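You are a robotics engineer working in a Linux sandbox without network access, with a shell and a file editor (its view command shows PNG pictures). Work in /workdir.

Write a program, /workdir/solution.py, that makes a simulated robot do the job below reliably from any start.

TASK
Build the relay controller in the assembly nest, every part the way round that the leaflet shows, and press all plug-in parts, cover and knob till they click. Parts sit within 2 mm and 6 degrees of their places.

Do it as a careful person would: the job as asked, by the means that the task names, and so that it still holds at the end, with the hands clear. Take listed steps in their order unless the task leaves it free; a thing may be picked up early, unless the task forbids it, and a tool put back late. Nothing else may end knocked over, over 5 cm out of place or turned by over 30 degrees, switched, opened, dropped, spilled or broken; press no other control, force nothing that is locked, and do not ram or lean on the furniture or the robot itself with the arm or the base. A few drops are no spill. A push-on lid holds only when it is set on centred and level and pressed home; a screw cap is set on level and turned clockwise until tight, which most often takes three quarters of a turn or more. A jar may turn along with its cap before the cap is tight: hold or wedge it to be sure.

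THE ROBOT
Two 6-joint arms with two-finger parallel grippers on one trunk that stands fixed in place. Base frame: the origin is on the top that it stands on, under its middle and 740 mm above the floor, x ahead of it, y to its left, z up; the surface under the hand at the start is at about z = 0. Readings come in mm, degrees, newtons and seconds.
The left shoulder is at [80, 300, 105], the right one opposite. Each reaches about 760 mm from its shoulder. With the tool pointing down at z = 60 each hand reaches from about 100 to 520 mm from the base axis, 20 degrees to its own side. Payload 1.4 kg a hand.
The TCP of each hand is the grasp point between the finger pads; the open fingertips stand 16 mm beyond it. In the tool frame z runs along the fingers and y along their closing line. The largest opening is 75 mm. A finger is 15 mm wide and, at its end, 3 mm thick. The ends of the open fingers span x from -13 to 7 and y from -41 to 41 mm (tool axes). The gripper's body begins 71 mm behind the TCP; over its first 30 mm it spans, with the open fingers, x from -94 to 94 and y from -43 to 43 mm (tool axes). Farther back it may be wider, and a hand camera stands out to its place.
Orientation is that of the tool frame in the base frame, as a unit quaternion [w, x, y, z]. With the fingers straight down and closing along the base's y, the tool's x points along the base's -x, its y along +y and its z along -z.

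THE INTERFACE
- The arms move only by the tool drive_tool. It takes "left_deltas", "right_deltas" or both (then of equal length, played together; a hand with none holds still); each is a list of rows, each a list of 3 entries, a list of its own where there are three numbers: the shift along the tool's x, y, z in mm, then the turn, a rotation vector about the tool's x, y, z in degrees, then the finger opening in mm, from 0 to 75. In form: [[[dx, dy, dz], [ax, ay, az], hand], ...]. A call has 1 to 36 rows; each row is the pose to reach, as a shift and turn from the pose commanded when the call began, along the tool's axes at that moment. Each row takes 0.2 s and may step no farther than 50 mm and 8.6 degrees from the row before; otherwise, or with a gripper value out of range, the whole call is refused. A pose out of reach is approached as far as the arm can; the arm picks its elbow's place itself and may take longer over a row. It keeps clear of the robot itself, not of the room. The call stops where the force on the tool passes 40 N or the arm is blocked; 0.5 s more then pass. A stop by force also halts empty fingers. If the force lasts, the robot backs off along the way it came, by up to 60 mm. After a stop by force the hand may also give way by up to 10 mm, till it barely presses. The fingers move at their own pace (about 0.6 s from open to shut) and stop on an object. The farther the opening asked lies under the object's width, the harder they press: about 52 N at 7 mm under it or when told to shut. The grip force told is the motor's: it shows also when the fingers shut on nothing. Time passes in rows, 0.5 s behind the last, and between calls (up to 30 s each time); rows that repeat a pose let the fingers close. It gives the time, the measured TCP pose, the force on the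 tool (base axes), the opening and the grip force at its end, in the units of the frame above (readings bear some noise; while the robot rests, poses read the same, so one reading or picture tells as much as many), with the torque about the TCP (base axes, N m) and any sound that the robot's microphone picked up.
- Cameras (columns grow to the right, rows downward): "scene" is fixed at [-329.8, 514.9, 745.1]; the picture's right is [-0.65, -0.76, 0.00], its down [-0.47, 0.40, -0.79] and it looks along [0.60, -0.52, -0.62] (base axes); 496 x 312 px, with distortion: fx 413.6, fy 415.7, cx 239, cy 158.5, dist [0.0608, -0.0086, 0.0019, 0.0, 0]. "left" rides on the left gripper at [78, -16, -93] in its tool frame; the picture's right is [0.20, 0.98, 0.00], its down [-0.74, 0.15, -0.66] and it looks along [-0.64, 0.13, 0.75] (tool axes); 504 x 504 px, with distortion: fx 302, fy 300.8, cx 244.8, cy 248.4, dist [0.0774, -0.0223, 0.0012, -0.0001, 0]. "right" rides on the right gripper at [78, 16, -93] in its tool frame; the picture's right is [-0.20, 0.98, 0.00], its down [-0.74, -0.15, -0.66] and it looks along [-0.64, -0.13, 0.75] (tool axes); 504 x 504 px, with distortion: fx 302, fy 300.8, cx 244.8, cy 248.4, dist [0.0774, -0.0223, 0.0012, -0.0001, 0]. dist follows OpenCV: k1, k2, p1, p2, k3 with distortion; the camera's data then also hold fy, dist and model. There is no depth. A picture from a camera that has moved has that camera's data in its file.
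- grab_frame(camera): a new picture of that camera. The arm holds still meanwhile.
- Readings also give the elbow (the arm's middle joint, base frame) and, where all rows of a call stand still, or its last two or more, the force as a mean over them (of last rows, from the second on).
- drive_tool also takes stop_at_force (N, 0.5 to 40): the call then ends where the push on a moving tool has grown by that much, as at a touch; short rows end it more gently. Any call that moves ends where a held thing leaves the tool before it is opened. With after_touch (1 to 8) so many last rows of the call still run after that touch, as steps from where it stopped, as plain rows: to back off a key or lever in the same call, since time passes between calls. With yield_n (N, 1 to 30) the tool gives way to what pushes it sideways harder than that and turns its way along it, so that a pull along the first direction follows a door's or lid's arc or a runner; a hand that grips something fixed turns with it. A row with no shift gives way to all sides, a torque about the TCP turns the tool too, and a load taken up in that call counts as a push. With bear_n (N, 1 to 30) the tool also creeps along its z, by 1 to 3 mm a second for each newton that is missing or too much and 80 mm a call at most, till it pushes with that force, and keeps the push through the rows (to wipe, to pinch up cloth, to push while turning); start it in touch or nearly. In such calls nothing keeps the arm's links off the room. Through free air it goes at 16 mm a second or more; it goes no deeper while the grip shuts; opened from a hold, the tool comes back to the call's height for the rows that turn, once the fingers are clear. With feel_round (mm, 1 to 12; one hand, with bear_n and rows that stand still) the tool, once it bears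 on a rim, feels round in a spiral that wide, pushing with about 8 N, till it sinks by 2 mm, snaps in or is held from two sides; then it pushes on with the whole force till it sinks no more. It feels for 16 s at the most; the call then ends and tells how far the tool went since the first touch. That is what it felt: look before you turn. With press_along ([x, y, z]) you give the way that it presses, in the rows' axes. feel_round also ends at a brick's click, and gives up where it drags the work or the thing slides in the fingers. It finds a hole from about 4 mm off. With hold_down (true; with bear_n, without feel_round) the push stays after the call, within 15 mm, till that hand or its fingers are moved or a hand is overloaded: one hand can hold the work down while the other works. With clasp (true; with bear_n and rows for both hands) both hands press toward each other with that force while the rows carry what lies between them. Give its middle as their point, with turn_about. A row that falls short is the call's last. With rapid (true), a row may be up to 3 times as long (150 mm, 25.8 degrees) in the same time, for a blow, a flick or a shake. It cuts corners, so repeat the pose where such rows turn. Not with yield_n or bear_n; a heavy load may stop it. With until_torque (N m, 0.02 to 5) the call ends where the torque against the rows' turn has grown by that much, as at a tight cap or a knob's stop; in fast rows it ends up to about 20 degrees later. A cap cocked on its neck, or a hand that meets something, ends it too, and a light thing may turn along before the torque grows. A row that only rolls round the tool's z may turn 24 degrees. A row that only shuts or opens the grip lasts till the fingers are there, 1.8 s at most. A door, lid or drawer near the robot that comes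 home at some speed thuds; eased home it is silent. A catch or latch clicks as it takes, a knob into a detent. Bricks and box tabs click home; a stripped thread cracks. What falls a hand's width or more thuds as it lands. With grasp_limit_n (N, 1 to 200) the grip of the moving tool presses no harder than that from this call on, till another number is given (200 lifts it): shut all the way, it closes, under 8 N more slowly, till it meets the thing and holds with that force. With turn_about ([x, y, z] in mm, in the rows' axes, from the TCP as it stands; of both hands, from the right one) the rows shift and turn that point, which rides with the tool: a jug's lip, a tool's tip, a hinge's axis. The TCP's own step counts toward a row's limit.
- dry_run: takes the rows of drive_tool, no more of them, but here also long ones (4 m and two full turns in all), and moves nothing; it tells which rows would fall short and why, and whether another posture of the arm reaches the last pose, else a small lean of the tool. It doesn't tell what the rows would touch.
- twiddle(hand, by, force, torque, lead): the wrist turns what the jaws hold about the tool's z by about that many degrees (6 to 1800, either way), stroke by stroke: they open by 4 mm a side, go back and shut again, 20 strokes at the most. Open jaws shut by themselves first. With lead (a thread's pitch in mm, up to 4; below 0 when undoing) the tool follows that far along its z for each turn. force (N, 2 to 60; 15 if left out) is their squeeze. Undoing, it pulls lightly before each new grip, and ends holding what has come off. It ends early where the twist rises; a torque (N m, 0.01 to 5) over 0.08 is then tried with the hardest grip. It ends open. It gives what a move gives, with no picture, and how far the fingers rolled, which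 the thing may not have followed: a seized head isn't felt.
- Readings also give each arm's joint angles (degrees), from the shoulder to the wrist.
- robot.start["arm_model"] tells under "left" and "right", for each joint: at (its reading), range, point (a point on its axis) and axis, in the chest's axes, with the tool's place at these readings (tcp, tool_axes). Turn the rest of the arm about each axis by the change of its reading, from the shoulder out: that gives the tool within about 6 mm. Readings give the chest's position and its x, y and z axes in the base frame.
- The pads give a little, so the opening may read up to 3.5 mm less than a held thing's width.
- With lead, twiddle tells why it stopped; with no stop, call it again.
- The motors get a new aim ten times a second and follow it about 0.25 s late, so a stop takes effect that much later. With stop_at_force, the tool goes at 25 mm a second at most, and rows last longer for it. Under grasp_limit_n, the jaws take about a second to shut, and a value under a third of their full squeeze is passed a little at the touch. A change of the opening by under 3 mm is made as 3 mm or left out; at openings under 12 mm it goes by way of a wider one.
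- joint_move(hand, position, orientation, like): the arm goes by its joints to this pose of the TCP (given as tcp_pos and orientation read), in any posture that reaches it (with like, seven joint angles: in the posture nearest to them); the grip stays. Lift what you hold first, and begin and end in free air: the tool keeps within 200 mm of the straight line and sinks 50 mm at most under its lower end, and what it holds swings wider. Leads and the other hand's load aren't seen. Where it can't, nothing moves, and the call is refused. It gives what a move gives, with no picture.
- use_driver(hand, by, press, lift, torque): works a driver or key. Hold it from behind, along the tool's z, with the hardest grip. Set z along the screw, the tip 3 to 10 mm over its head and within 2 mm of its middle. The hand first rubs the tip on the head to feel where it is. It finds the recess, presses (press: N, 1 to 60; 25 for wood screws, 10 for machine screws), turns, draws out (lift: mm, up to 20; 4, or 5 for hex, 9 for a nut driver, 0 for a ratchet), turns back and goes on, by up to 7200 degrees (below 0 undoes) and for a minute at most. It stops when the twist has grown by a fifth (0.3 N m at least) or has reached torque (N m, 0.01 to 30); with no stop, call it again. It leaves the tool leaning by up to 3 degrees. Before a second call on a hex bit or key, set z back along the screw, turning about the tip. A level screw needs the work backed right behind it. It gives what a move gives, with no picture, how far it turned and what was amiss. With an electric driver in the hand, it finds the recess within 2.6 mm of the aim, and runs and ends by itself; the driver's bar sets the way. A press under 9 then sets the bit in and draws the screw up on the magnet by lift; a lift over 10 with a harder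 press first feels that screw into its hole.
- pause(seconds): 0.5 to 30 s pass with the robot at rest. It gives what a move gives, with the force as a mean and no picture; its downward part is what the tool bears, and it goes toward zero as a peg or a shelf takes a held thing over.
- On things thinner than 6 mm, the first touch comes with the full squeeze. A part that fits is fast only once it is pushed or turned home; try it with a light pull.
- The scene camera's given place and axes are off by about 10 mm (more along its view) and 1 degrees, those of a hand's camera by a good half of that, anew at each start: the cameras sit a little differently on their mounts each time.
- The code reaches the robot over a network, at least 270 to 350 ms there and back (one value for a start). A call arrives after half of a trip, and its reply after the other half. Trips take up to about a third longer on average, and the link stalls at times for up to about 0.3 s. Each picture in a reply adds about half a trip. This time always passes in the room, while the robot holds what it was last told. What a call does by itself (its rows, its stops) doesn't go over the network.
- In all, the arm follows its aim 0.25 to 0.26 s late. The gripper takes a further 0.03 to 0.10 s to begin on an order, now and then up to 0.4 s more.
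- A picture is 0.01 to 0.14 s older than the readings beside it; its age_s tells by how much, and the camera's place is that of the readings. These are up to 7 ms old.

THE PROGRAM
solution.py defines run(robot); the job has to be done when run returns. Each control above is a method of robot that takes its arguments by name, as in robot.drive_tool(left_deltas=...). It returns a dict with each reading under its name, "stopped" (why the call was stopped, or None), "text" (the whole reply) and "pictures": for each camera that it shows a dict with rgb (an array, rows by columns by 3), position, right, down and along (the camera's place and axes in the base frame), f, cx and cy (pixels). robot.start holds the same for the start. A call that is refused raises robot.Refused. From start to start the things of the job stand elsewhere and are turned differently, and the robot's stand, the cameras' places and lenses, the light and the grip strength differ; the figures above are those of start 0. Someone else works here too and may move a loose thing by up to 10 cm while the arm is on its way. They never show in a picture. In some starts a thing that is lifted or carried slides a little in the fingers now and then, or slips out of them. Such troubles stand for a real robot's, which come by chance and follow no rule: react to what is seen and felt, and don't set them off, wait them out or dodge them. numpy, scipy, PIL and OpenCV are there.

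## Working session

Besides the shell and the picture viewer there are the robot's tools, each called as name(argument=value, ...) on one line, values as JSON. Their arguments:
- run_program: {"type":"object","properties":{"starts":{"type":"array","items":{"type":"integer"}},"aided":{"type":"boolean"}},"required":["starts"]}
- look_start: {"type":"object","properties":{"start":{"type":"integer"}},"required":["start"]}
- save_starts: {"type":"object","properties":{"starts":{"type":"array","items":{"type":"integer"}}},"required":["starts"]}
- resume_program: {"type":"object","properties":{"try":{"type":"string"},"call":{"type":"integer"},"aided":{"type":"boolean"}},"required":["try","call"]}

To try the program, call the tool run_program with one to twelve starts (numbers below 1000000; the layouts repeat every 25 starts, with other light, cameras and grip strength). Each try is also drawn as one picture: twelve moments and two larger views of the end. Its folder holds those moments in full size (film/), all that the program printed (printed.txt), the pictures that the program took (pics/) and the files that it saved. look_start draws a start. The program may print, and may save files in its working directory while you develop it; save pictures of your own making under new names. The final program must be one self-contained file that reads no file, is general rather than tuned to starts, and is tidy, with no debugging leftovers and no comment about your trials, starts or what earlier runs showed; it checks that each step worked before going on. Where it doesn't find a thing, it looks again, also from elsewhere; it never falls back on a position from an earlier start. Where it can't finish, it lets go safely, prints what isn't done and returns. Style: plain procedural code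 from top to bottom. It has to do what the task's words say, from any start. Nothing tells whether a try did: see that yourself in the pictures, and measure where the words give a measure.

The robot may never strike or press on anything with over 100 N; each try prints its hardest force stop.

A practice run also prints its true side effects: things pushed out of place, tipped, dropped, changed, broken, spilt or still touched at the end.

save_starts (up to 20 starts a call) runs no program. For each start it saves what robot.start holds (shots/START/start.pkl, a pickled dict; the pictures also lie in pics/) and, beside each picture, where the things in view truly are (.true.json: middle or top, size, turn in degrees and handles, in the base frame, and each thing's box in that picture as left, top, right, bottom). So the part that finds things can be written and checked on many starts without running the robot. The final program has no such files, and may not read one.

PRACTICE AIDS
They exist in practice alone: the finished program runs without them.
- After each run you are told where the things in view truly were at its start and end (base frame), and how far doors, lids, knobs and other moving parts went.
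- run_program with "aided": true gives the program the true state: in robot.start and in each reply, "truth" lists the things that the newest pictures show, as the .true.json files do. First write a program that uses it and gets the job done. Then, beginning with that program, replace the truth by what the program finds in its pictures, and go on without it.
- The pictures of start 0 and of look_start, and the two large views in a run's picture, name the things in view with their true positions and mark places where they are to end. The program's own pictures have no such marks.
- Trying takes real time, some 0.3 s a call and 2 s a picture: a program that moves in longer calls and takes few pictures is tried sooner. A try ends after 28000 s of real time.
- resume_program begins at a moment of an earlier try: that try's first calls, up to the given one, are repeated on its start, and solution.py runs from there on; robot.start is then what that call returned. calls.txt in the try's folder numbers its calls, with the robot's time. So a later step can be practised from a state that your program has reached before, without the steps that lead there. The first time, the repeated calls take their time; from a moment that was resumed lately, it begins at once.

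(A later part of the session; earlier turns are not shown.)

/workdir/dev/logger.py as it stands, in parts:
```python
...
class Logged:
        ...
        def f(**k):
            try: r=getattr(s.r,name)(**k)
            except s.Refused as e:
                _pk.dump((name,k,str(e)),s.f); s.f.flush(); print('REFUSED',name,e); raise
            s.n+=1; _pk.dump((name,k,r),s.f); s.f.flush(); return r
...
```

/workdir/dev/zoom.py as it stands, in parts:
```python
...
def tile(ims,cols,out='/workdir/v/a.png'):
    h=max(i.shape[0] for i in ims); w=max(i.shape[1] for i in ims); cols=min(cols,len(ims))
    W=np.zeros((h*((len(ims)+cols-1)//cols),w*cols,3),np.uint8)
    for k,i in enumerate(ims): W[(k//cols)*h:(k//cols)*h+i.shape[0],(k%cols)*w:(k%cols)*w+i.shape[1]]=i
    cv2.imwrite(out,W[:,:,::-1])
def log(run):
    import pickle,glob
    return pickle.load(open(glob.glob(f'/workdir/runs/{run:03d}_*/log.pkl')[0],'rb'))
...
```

run_program(starts=[0,1,2,3,4,5,8,9,10,12,16,21])

```text
start 0: the program ran to its end; ended at 30 s after 23 calls; force stops 0; side effects: none; picture: runs/011_start0/film.png
truly, at the start (base frame, mm): dark grey housing base middle [164.0, 83.0, 7.0], turned 46.0 degrees; blue main board middle [350.0, 210.0, 13.0], turned -90.0 degrees; yellow plug-in relay middle [393.0, 7.0, 7.0], turned -144.0 degrees; teal plug-in relay middle [355.0, -190.0, 13.0], turned 0.0 degrees; yellow plug-in relay middle [411.0, -112.0, 7.0], turned 19.0 degrees; red fuse carrier middle [311.0, -173.0, 23.0], turned 170.0 degrees; green terminal plug middle [175.0, -241.0, 7.0], turned -100.0 degrees; orange terminal plug middle [461.0, -321.0, 7.0], turned 106.0 degrees; small display board middle [401.0, -479.0, 18.0], turned -52.0 degrees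; pale grey housing cover middle [560.0, 268.0, 20.0], turned 42.0 degrees; black knob middle [128.0, -157.0, 8.0], turned 67.0 degrees; foam kit tray middle [300.0, -340.0, 7.0], turned -90.0 degrees; controller leaflet middle [616.0, -87.0, 133.0], turned -89.0 degrees; finished goods bin middle [635.0, -570.0, 30.0], turned -90.0 degrees
truly, at the end (base frame, mm): dark grey housing base middle [164.0, 83.0, 7.0], turned 46.0 degrees; blue main board middle [350.0, 210.0, 13.0], turned -90.0 degrees; teal plug-in relay middle [355.0, -190.0, 13.0], turned 0.0 degrees; yellow plug-in relay middle [411.0, -112.0, 7.0], turned 19.0 degrees; red fuse carrier middle [311.0, -173.0, 23.0], turned 170.0 degrees; green terminal plug middle [175.0, -241.0, 7.0], turned -100.0 degrees; orange terminal plug middle [461.0, -321.0, 7.0], turned 106.0 degrees; small display board middle [401.0, -479.0, 18.0], turned -52.0 degrees; pale grey housing cover middle [560.0, 268.0, 20.0], turned 42.0 degrees; black knob middle [128.0, -157.0, 8.0], turned 67.0 degrees; foam kit tray middle [300.0, -340.0, 7.0], turned -90.0 degrees; finished goods bin middle [635.0, -570.0, 30.0], turned -90.0 degrees
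real 50 robot 28.8 10:00:40

start 1: the program ran to its end; ended at 32 s after 23 calls; force stops 0; side effects: none; picture: runs/011_start1/film.png
truly, at the start (base frame, mm): dark grey housing base middle [185.0, 88.0, 7.0], turned 103.0 degrees; blue main board middle [415.0, 311.0, 13.0], turned -67.0 degrees; yellow plug-in relay middle [436.0, 4.0, 7.0], turned 46.0 degrees; teal plug-in relay middle [407.0, -114.0, 7.0], turned 126.0 degrees; yellow plug-in relay middle [173.0, -144.0, 7.0], turned 173.0 degrees; red fuse carrier middle [317.0, -268.0, 5.0], turned -72.0 degrees; orange terminal plug middle [491.0, -123.0, 7.0], turned 33.0 degrees; small display board middle [469.0, -204.0, 18.0], turned -98.0 degrees; pale grey housing cover middle [207.0, 366.0, 20.0], turned -95.0 degrees; black knob middle [400.0, 55.0, 8.0], turned -98.0 degrees; foam kit tray middle [300.0, -140.0, 7.0], turned -90.0 degrees; controller leaflet middle [618.0, 150.0, 133.0], turned -89.0 degrees; finished goods bin middle [635.0, -370.0, 30.0], turned -90.0 degrees
truly, at the end (base frame, mm): dark grey housing base middle [185.0, 88.0, 7.0], turned 103.0 degrees; blue main board middle [415.0, 311.0, 13.0], turned -67.0 degrees; yellow plug-in relay middle [436.0, 4.0, 7.0], turned 46.0 degrees; teal plug-in relay middle [407.0, -114.0, 7.0], turned 126.0 degrees; yellow plug-in relay middle [173.0, -144.0, 7.0], turned 173.0 degrees; red fuse carrier middle [317.0, -268.0, 5.0], turned -72.0 degrees; green terminal plug middle [242.0, -269.0, 7.0], turned 77.0 degrees; orange terminal plug middle [491.0, -123.0, 7.0], turned 33.0 degrees; small display board middle [469.0, -204.0, 18.0], turned -98.0 degrees; pale grey housing cover middle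 [207.0, 366.0, 20.0], turned -95.0 degrees; black knob middle [400.0, 55.0, 8.0], turned -98.0 degrees; foam kit tray middle [300.0, -140.0, 7.0], turned -90.0 degrees
real 56 robot 30.6 10:00:50

start 2: the program ran to its end; ended at 32 s after 23 calls; force stops 0; side effects: none; picture: runs/011_start2/film.png
truly, at the start (base frame, mm): dark grey housing base middle [335.0, 432.0, 7.0], turned -48.0 degrees; blue main board middle [533.0, 203.0, 13.0], turned -131.0 degrees; yellow plug-in relay middle [289.0, -78.0, 7.0], turned 79.0 degrees; teal plug-in relay middle [382.0, 147.0, 15.0], turned 154.0 degrees; yellow plug-in relay middle [327.0, 182.0, 13.0], turned 135.0 degrees; red fuse carrier middle [94.0, -117.0, 5.0], turned 123.0 degrees; green terminal plug middle [355.0, -36.0, 7.0], turned 73.0 degrees; orange terminal plug middle [229.0, -256.0, 7.0], turned -93.0 degrees; small display board middle [344.0, -206.0, 18.0], turned -69.0 degrees; pale grey housing cover middle [775.0, 286.0, 20.0], turned 28.0 degrees; black knob middle [300.0, -170.0, 8.0], turned -177.0 degrees; finished goods bin middle [258.0, -428.0, 30.0], turned -135.0 degrees; foam kit tray middle [184.0, -28.0, 7.0], turned -135.0 degrees; controller leaflet middle [589.0, -45.0, 133.0], turned -135.0 degrees
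truly, at the end (base frame, mm): dark grey housing base middle [335.0, 432.0, 7.0], turned -48.0 degrees; blue main board middle [533.0, 203.0, 13.0], turned -131.0 degrees; yellow plug-in relay middle [289.0, -78.0, 7.0], turned 79.0 degrees; teal plug-in relay middle [382.0, 147.0, 15.0], turned 154.0 degrees; yellow plug-in relay middle [327.0, 182.0, 13.0], turned 135.0 degrees; red fuse carrier middle [94.0, -117.0, 5.0], turned 123.0 degrees; green terminal plug middle [355.0, -36.0, 7.0], turned 73.0 degrees; orange terminal plug middle [229.0, -256.0, 7.0], turned -93.0 degrees; small display board middle [344.0, -206.0, 18.0], turned -69.0 degrees; pale grey housing cover middle [775.0, 286.0, 20.0], turned 28.0 degrees; black knob middle [300.0, -170.0, 8.0], turned -177.0 degrees; finished goods bin middle [258.0, -428.0, 30.0], turned -135.0 degrees
real 54 robot 31.1 09:59:46

start 3: the program ran to its end; ended at 30 s after 23 calls; force stops 0; side effects: none; picture: runs/011_start3/film.png
truly, at the start (base frame, mm): dark grey housing base middle [332.0, 391.0, 7.0], turned 33.0 degrees; blue main board middle [620.0, 334.0, 13.0], turned -134.0 degrees; yellow plug-in relay middle [432.0, 141.0, 13.0], turned -45.0 degrees; teal plug-in relay middle [112.0, 195.0, 7.0], turned -114.0 degrees; yellow plug-in relay middle [422.0, 32.0, 7.0], turned -22.0 degrees; red fuse carrier middle [384.0, 193.0, 13.0], turned 10.0 degrees; green terminal plug middle [481.0, 171.0, 7.0], turned 68.0 degrees; orange terminal plug middle [179.0, 222.0, 7.0], turned 126.0 degrees; small display board middle [238.0, -136.0, 18.0], turned 35.0 degrees; pale grey housing cover middle [772.0, 282.0, 20.0], turned -105.0 degrees; black knob middle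 [231.0, -240.0, 8.0], turned -138.0 degrees; finished goods bin middle [258.0, -428.0, 30.0], turned -135.0 degrees; foam kit tray middle [184.0, -28.0, 7.0], turned -135.0 degrees; controller leaflet middle [556.0, -34.0, 133.0], turned -134.0 degrees
truly, at the end (base frame, mm): dark grey housing base middle [332.0, 391.0, 7.0], turned 33.0 degrees; blue main board middle [620.0, 334.0, 13.0], turned -134.0 degrees; yellow plug-in relay middle [432.0, 141.0, 13.0], turned -45.0 degrees; teal plug-in relay middle [112.0, 195.0, 7.0], turned -114.0 degrees; yellow plug-in relay middle [422.0, 32.0, 7.0], turned -22.0 degrees; red fuse carrier middle [384.0, 193.0, 13.0], turned 10.0 degrees; green terminal plug middle [481.0, 171.0, 7.0], turned 68.0 degrees; orange terminal plug middle [179.0, 222.0, 7.0], turned 126.0 degrees; small display board middle [238.0, -136.0, 18.0], turned 35.0 degrees; pale grey housing cover middle [772.0, 282.0, 20.0], turned -105.0 degrees; black knob middle [231.0, -240.0, 8.0], turned -138.0 degrees; finished goods bin middle [258.0, -428.0, 30.0], turned -135.0 degrees
real 48 robot 29.3 09:59:41

start 4: the program ran to its end; ended at 31 s after 23 calls; force stops 0; side effects: none; picture: runs/011_start4/film.png
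truly, at the start (base frame, mm): dark grey housing base middle [262.0, 307.0, 7.0], turned -151.0 degrees; blue main board middle [650.0, 398.0, 13.0], turned 31.0 degrees; yellow plug-in relay middle [478.0, 70.0, 7.0], turned -149.0 degrees; teal plug-in relay middle [154.0, 111.0, 7.0], turned 127.0 degrees; yellow plug-in relay middle [346.0, -22.0, 7.0], turned 66.0 degrees; green terminal plug middle [258.0, 72.0, 7.0], turned -46.0 degrees; orange terminal plug middle [212.0, 138.0, 7.0], turned 153.0 degrees; small display board middle [255.0, -130.0, 18.0], turned 49.0 degrees; pale grey housing cover middle [614.0, 201.0, 20.0], turned -137.0 degrees; black knob middle [396.0, 67.0, 8.0], turned 161.0 degrees; finished goods bin middle [258.0, -428.0, 30.0], turned -135.0 degrees; foam kit tray middle [184.0, -28.0, 7.0], turned -135.0 degrees; controller leaflet middle [582.0, -45.0, 133.0], turned -135.0 degrees
truly, at the end (base frame, mm): dark grey housing base middle [262.0, 307.0, 7.0], turned -151.0 degrees; blue main board middle [650.0, 398.0, 13.0], turned 31.0 degrees; yellow plug-in relay middle [478.0, 70.0, 7.0], turned -149.0 degrees; teal plug-in relay middle [154.0, 111.0, 7.0], turned 127.0 degrees; yellow plug-in relay middle [346.0, -22.0, 7.0], turned 66.0 degrees; red fuse carrier middle [141.0, -205.0, 5.0], turned 51.0 degrees; green terminal plug middle [258.0, 72.0, 7.0], turned -46.0 degrees; orange terminal plug middle [212.0, 138.0, 7.0], turned 153.0 degrees; small display board middle [255.0, -130.0, 18.0], turned 49.0 degrees; pale grey housing cover middle [614.0, 201.0, 20.0], turned -137.0 degrees; black knob middle [396.0, 67.0, 8.0], turned 161.0 degrees; finished goods bin middle [258.0, -428.0, 30.0], turned -135.0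 degrees
real 51 robot 29.7 10:00:42

start 5: the program ran to its end; ended at 31 s after 23 calls; force stops 0; side effects: none; picture: runs/011_start5/film.png
truly, at the start (base frame, mm): dark grey housing base middle [176.0, 234.0, 7.0], turned -97.0 degrees; blue main board middle [312.0, 523.0, 13.0], turned 93.0 degrees; yellow plug-in relay middle [416.0, -163.0, 7.0], turned -137.0 degrees; teal plug-in relay middle [248.0, 115.0, 11.0], turned 180.0 degrees; yellow plug-in relay middle [539.0, -121.0, 7.0], turned -6.0 degrees; red fuse carrier middle [306.0, 277.0, 13.0], turned 27.0 degrees; green terminal plug middle [397.0, 278.0, 7.0], turned 92.0 degrees; orange terminal plug middle [423.0, 42.0, 7.0], turned -3.0 degrees; small display board middle [171.0, 54.0, 18.0], turned 82.0 degrees; pale grey housing cover middle [518.0, 521.0, 20.0], turned -25.0 degrees; black knob middle [118.0, 51.0, 8.0], turned 75.0 degrees; controller leaflet middle [614.0, 168.0, 133.0], turned -92.0 degrees; finished goods bin middle [635.0, -270.0, 30.0], turned -90.0 degrees; foam kit tray middle [300.0, -40.0, 7.0], turned -90.0 degrees
truly, at the end (base frame, mm): dark grey housing base middle [176.0, 234.0, 7.0], turned -97.0 degrees; blue main board middle [312.0, 523.0, 13.0], turned 93.0 degrees; yellow plug-in relay middle [416.0, -163.0, 7.0], turned -137.0 degrees; teal plug-in relay middle [248.0, 115.0, 11.0], turned 180.0 degrees; yellow plug-in relay middle [539.0, -121.0, 7.0], turned -6.0 degrees; red fuse carrier middle [306.0, 277.0, 13.0], turned 27.0 degrees; green terminal plug middle [397.0, 278.0, 7.0], turned 92.0 degrees; orange terminal plug middle [423.0, 42.0, 7.0], turned -3.0 degrees; small display board middle [171.0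, 54.0, 18.0], turned 82.0 degrees; pale grey housing cover middle [518.0, 521.0, 20.0], turned -25.0 degrees; black knob middle [118.0, 51.0, 8.0], turned 75.0 degrees
real 53 robot 29.7 10:00:12

start 8: the program ran to its end; ended at 31 s after 23 calls; force stops 0; side effects: none; picture: runs/011_start8/film.png
truly, at the start (base frame, mm): dark grey housing base middle [485.0, 452.0, 7.0], turned -81.0 degrees; blue main board middle [590.0, 286.0, 13.0], turned -134.0 degrees; yellow plug-in relay middle [391.0, 162.0, 15.0], turned 168.0 degrees; teal plug-in relay middle [349.0, 206.0, 12.0], turned 135.0 degrees; yellow plug-in relay middle [438.0, 74.0, 7.0], turned -103.0 degrees; red fuse carrier middle [52.0, -92.0, 5.0], turned 126.0 degrees; green terminal plug middle [234.0, -153.0, 7.0], turned -73.0 degrees; orange terminal plug middle [201.0, 132.0, 7.0], turned -135.0 degrees; small display board middle [379.0, 14.0, 18.0], turned -153.0 degrees; pale grey housing cover middle [799.0, 255.0, 20.0], turned 148.0 degrees; black knob middle [272.0, 157.0, 8.0], turned 45.0 degrees; finished goods bin middle [258.0, -428.0, 30.0], turned -135.0 degrees; foam kit tray middle [184.0, -28.0, 7.0], turned -135.0 degrees; controller leaflet middle [563.0, -60.0, 133.0], turned -136.0 degrees
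truly, at the end (base frame, mm): dark grey housing base middle [485.0, 452.0, 7.0], turned -81.0 degrees; blue main board middle [590.0, 286.0, 13.0], turned -134.0 degrees; yellow plug-in relay middle [391.0, 162.0, 15.0], turned 168.0 degrees; teal plug-in relay middle [349.0, 206.0, 12.0], turned 135.0 degrees; yellow plug-in relay middle [438.0, 74.0, 7.0], turned -103.0 degrees; red fuse carrier middle [52.0, -92.0, 5.0], turned 126.0 degrees; green terminal plug middle [234.0, -153.0, 7.0], turned -73.0 degrees; orange terminal plug middle [201.0, 132.0, 7.0], turned -135.0 degrees; small display board middle [379.0, 14.0, 18.0], turned -153.0 degrees; pale grey housing cover middle [799.0, 255.0, 20.0], turned 148.0 degrees; black knob middle [272.0, 157.0, 8.0], turned 45.0 degrees; finished goods bin middle [258.0, -428.0, 30.0], turned -135.0 degrees
real 52 robot 30.3 10:00:10

start 9: the program ran to its end; ended at 31 s after 23 calls; force stops 0; side effects: none; picture: runs/011_start9/film.png
truly, at the start (base frame, mm): dark grey housing base middle [233.0, 141.0, 7.0], turned -125.0 degrees; blue main board middle [242.0, -224.0, 13.0], turned -171.0 degrees; yellow plug-in relay middle [421.0, -190.0, 15.0], turned -59.0 degrees; teal plug-in relay middle [761.0, -308.0, 7.0], turned 55.0 degrees; yellow plug-in relay middle [473.0, -471.0, 7.0], turned 21.0 degrees; red fuse carrier middle [448.0, -345.0, 5.0], turned -44.0 degrees; green terminal plug middle [359.0, -320.0, 7.0], turned -81.0 degrees; orange terminal plug middle [534.0, -196.0, 7.0], turned 34.0 degrees; small display board middle [781.0, -450.0, 18.0], turned -87.0 degrees; pale grey housing cover middle [335.0, -16.0, 20.0], turned -180.0 degrees; black knob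 middle [744.0, -120.0, 8.0], turned -59.0 degrees; foam kit tray middle [594.0, -382.0, 7.0], turned -45.0 degrees; controller leaflet middle [574.0, 59.0, 133.0], turned -42.0 degrees; rework bin middle [60.0, 626.0, 30.0], turned -45.0 degrees
truly, at the end (base frame, mm): dark grey housing base middle [233.0, 141.0, 7.0], turned -125.0 degrees; blue main board middle [242.0, -224.0, 13.0], turned -171.0 degrees; yellow plug-in relay middle [421.0, -190.0, 15.0], turned -59.0 degrees; teal plug-in relay middle [761.0, -308.0, 7.0], turned 55.0 degrees; yellow plug-in relay middle [473.0, -471.0, 7.0], turned 21.0 degrees; red fuse carrier middle [448.0, -345.0, 5.0], turned -44.0 degrees; green terminal plug middle [359.0, -320.0, 7.0], turned -81.0 degrees; orange terminal plug middle [534.0, -196.0, 7.0], turned 34.0 degrees; small display board middle [781.0, -450.0, 18.0], turned -87.0 degrees; pale grey housing cover middle [335.0, -16.0, 20.0], turned -180.0 degrees; black knob middle [744.0, -120.0, 8.0], turned -59.0 degrees; rework bin middle [60.0, 626.0, 30.0], turned -45.0 degrees; foam kit tray middle [594.0, -382.0, 7.0], turned -45.0 degrees
real 53 robot 29.6 09:59:46

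start 10: the program ran to its end; ended at 32 s after 23 calls; force stops 0; side effects: none; picture: runs/011_start10/film.png
truly, at the start (base frame, mm): dark grey housing base middle [317.0, 247.0, 7.0], turned 64.0 degrees; blue main board middle [454.0, 461.0, 13.0], turned -15.0 degrees; yellow plug-in relay middle [410.0, 188.0, 15.0], turned 158.0 degrees; teal plug-in relay middle [394.0, 99.0, 12.0], turned -46.0 degrees; yellow plug-in relay middle [424.0, 15.0, 7.0], turned -9.0 degrees; green terminal plug middle [482.0, 124.0, 7.0], turned 105.0 degrees; orange terminal plug middle [242.0, -248.0, 7.0], turned 72.0 degrees; small display board middle [381.0, -48.0, 18.0], turned 34.0 degrees; pale grey housing cover middle [622.0, 215.0, 20.0], turned -124.0 degrees; black knob middle [311.0, -157.0, 8.0], turned 44.0 degrees; finished goods bin middle [258.0, -428.0, 30.0], turned -135.0 degrees; foam kit tray middle [184.0, -28.0, 7.0], turned -135.0 degrees; controller leaflet middle [612.0, -36.0, 133.0], turned -134.0 degrees
truly, at the end (base frame, mm): dark grey housing base middle [317.0, 247.0, 7.0], turned 64.0 degrees; blue main board middle [454.0, 461.0, 13.0], turned -15.0 degrees; yellow plug-in relay middle [410.0, 188.0, 15.0], turned 158.0 degrees; teal plug-in relay middle [394.0, 99.0, 12.0], turned -46.0 degrees; yellow plug-in relay middle [424.0, 15.0, 7.0], turned -9.0 degrees; green terminal plug middle [482.0, 124.0, 7.0], turned 105.0 degrees; orange terminal plug middle [242.0, -248.0, 7.0], turned 72.0 degrees; small display board middle [381.0, -48.0, 18.0], turned 34.0 degrees; pale grey housing cover middle [622.0, 215.0, 20.0], turned -124.0 degrees; black knob middle [311.0, -157.0, 8.0], turned 44.0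 degrees; finished goods bin middle [258.0, -428.0, 30.0], turned -135.0 degrees
real 52 robot 30.3 10:00:41

start 12: the program ran to its end; ended at 30 s after 23 calls; force stops 0; side effects: none; picture: runs/011_start12/film.png
truly, at the start (base frame, mm): dark grey housing base middle [216.0, 305.0, 7.0], turned 96.0 degrees; blue main board middle [268.0, 552.0, 13.0], turned -66.0 degrees; yellow plug-in relay middle [142.0, -99.0, 7.0], turned 46.0 degrees; teal plug-in relay middle [334.0, 135.0, 24.0], turned 88.0 degrees; red fuse carrier middle [450.0, -94.0, 5.0], turned 28.0 degrees; green terminal plug middle [115.0, 185.0, 7.0], turned 69.0 degrees; orange terminal plug middle [430.0, 257.0, 7.0], turned -170.0 degrees; small display board middle [81.0, 111.0, 18.0], turned 4.0 degrees; pale grey housing cover middle [540.0, 592.0, 20.0], turned 165.0 degrees; black knob middle [435.0, 125.0, 8.0], turned 143.0 degrees; controller leaflet middle [585.0, 232.0, 133.0], turned -89.0 degrees; finished goods bin middle [635.0, -270.0, 30.0], turned -90.0 degrees; foam kit tray middle [300.0, -40.0, 7.0], turned -90.0 degrees
truly, at the end (base frame, mm): dark grey housing base middle [216.0, 305.0, 7.0], turned 96.0 degrees; blue main board middle [268.0, 552.0, 13.0], turned -66.0 degrees; yellow plug-in relay middle [142.0, -99.0, 7.0], turned 46.0 degrees; teal plug-in relay middle [334.0, 135.0, 24.0], turned 88.0 degrees; yellow plug-in relay middle [308.0, -227.0, 7.0], turned 137.0 degrees; red fuse carrier middle [450.0, -94.0, 5.0], turned 28.0 degrees; green terminal plug middle [115.0, 185.0, 7.0], turned 69.0 degrees; orange terminal plug middle [430.0, 257.0, 7.0], turned -170.0 degrees; small display board middle [81.0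, 111.0, 18.0], turned 4.0 degrees; pale grey housing cover middle [540.0, 592.0, 20.0], turned 165.0 degrees; black knob middle [435.0, 125.0, 8.0], turned 143.0 degrees; controller leaflet middle [585.0, 232.0, 133.0], turned -89.0 degrees
real 51 robot 29.1 10:00:10

start 16: the program ran to its end; ended at 31 s after 23 calls; force stops 0; side effects: none; picture: runs/011_start16/film.png
truly, at the start (base frame, mm): dark grey housing base middle [315.0, 413.0, 7.0], turned -2.0 degrees; blue main board middle [603.0, 363.0, 13.0], turned -137.0 degrees; yellow plug-in relay middle [313.0, -142.0, 7.0], turned -50.0 degrees; teal plug-in relay middle [6.0, 97.0, 7.0], turned -180.0 degrees; yellow plug-in relay middle [412.0, -3.0, 7.0], turned 89.0 degrees; red fuse carrier middle [283.0, 252.0, 5.0], turned -81.0 degrees; green terminal plug middle [291.0, -73.0, 7.0], turned 16.0 degrees; orange terminal plug middle [327.0, -11.0, 7.0], turned 173.0 degrees; small display board middle [481.0, 114.0, 18.0], turned 152.0 degrees; pale grey housing cover middle [665.0, 295.0, 20.0], turned -148.0 degrees; black knob middle [188.0, -171.0, 8.0], turned -100.0 degrees; finished goods bin middle [258.0, -428.0, 30.0], turned -135.0 degrees; foam kit tray middle [184.0, -28.0, 7.0], turned -135.0 degrees; controller leaflet middle [580.0, -54.0, 133.0], turned -136.0 degrees
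truly, at the end (base frame, mm): dark grey housing base middle [315.0, 413.0, 7.0], turned -2.0 degrees; blue main board middle [603.0, 363.0, 13.0], turned -137.0 degrees; yellow plug-in relay middle [313.0, -142.0, 7.0], turned -50.0 degrees; teal plug-in relay middle [6.0, 97.0, 7.0], turned -180.0 degrees; yellow plug-in relay middle [412.0, -3.0, 7.0], turned 89.0 degrees; red fuse carrier middle [283.0, 252.0, 5.0], turned -81.0 degrees; green terminal plug middle [291.0, -73.0, 7.0], turned 16.0 degrees; orange terminal plug middle [327.0, -11.0, 7.0], turned 173.0 degrees; pale grey housing cover middle [665.0, 295.0, 20.0], turned -148.0 degrees; black knob middle [188.0, -171.0, 8.0], turned -100.0 degrees; finished goods bin middle [258.0, -428.0, 30.0], turned -135.0 degrees
real 52 robot 29.6 09:59:46

start 21: the program ran to its end; ended at 30 s after 23 calls; force stops 0; side effects: none; picture: runs/011_start21/film.png
truly, at the start (base frame, mm): dark grey housing base middle [296.0, 404.0, 7.0], turned -47.0 degrees; blue main board middle [576.0, 290.0, 13.0], turned 48.0 degrees; yellow plug-in relay middle [410.0, 62.0, 7.0], turned -169.0 degrees; yellow plug-in relay middle [69.0, -158.0, 7.0], turned -130.0 degrees; red fuse carrier middle [98.0, -121.0, 5.0], turned -128.0 degrees; green terminal plug middle [343.0, -14.0, 7.0], turned 54.0 degrees; orange terminal plug middle [296.0, -118.0, 7.0], turned -145.0 degrees; small display board middle [203.0, 146.0, 18.0], turned 78.0 degrees; pale grey housing cover middle [797.0, 282.0, 20.0], turned 102.0 degrees; black knob middle [237.0, -108.0, 8.0], turned -161.0 degrees; finished goods bin middle [258.0, -428.0, 30.0], turned -135.0 degrees; foam kit tray middle [184.0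, -28.0, 7.0], turned -135.0 degrees; controller leaflet middle [589.0, -50.0, 133.0], turned -132.0 degrees
truly, at the end (base frame, mm): dark grey housing base middle [296.0, 404.0, 7.0], turned -47.0 degrees; blue main board middle [576.0, 290.0, 13.0], turned 48.0 degrees; yellow plug-in relay middle [410.0, 62.0, 7.0], turned -169.0 degrees; teal plug-in relay middle [238.0, 278.0, 7.0], turned 122.0 degrees; yellow plug-in relay middle [69.0, -158.0, 7.0], turned -130.0 degrees; red fuse carrier middle [98.0, -121.0, 5.0], turned -128.0 degrees; green terminal plug middle [343.0, -14.0, 7.0], turned 54.0 degrees; orange terminal plug middle [296.0, -118.0, 7.0], turned -145.0 degrees; small display board middle [203.0, 146.0, 18.0], turned 78.0 degrees; pale grey housing cover middle [797.0, 282.0, 20.0], turned 102.0 degrees; black knob middle [237.0, -108.0, 8.0], turned -161.0 degrees; finished goods bin middle [258.0, -428.0, 30.0], turned -135.0 degrees
real 52 robot 29.3 10:00:10
```

```bash
cd /workdir/dev; cat >> zoom.py <<'E'
def load(run,start):
    import pickle
    out=[]; f=open(f'/workdir/runs/{run:03d}_start{start}/log.pkl','rb')
    while True:
        try: out.append(pickle.load(f))
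        except EOFError: return out
def frames(run,start):
    return [dict(r['pictures'][k['camera']],hand=k['camera'],call=i) for i,(n,k,r) in enumerate(load(run,start)) if n=='grab_frame']
E
python - <<'E'
from zoom import *
F=frames(11,2); tile([cv2.resize(f['rgb'],(380,380),interpolation=cv2.INTER_AREA) for f in F[0::2]+F[1::2]],5)
E
```

```text
(no output)
```

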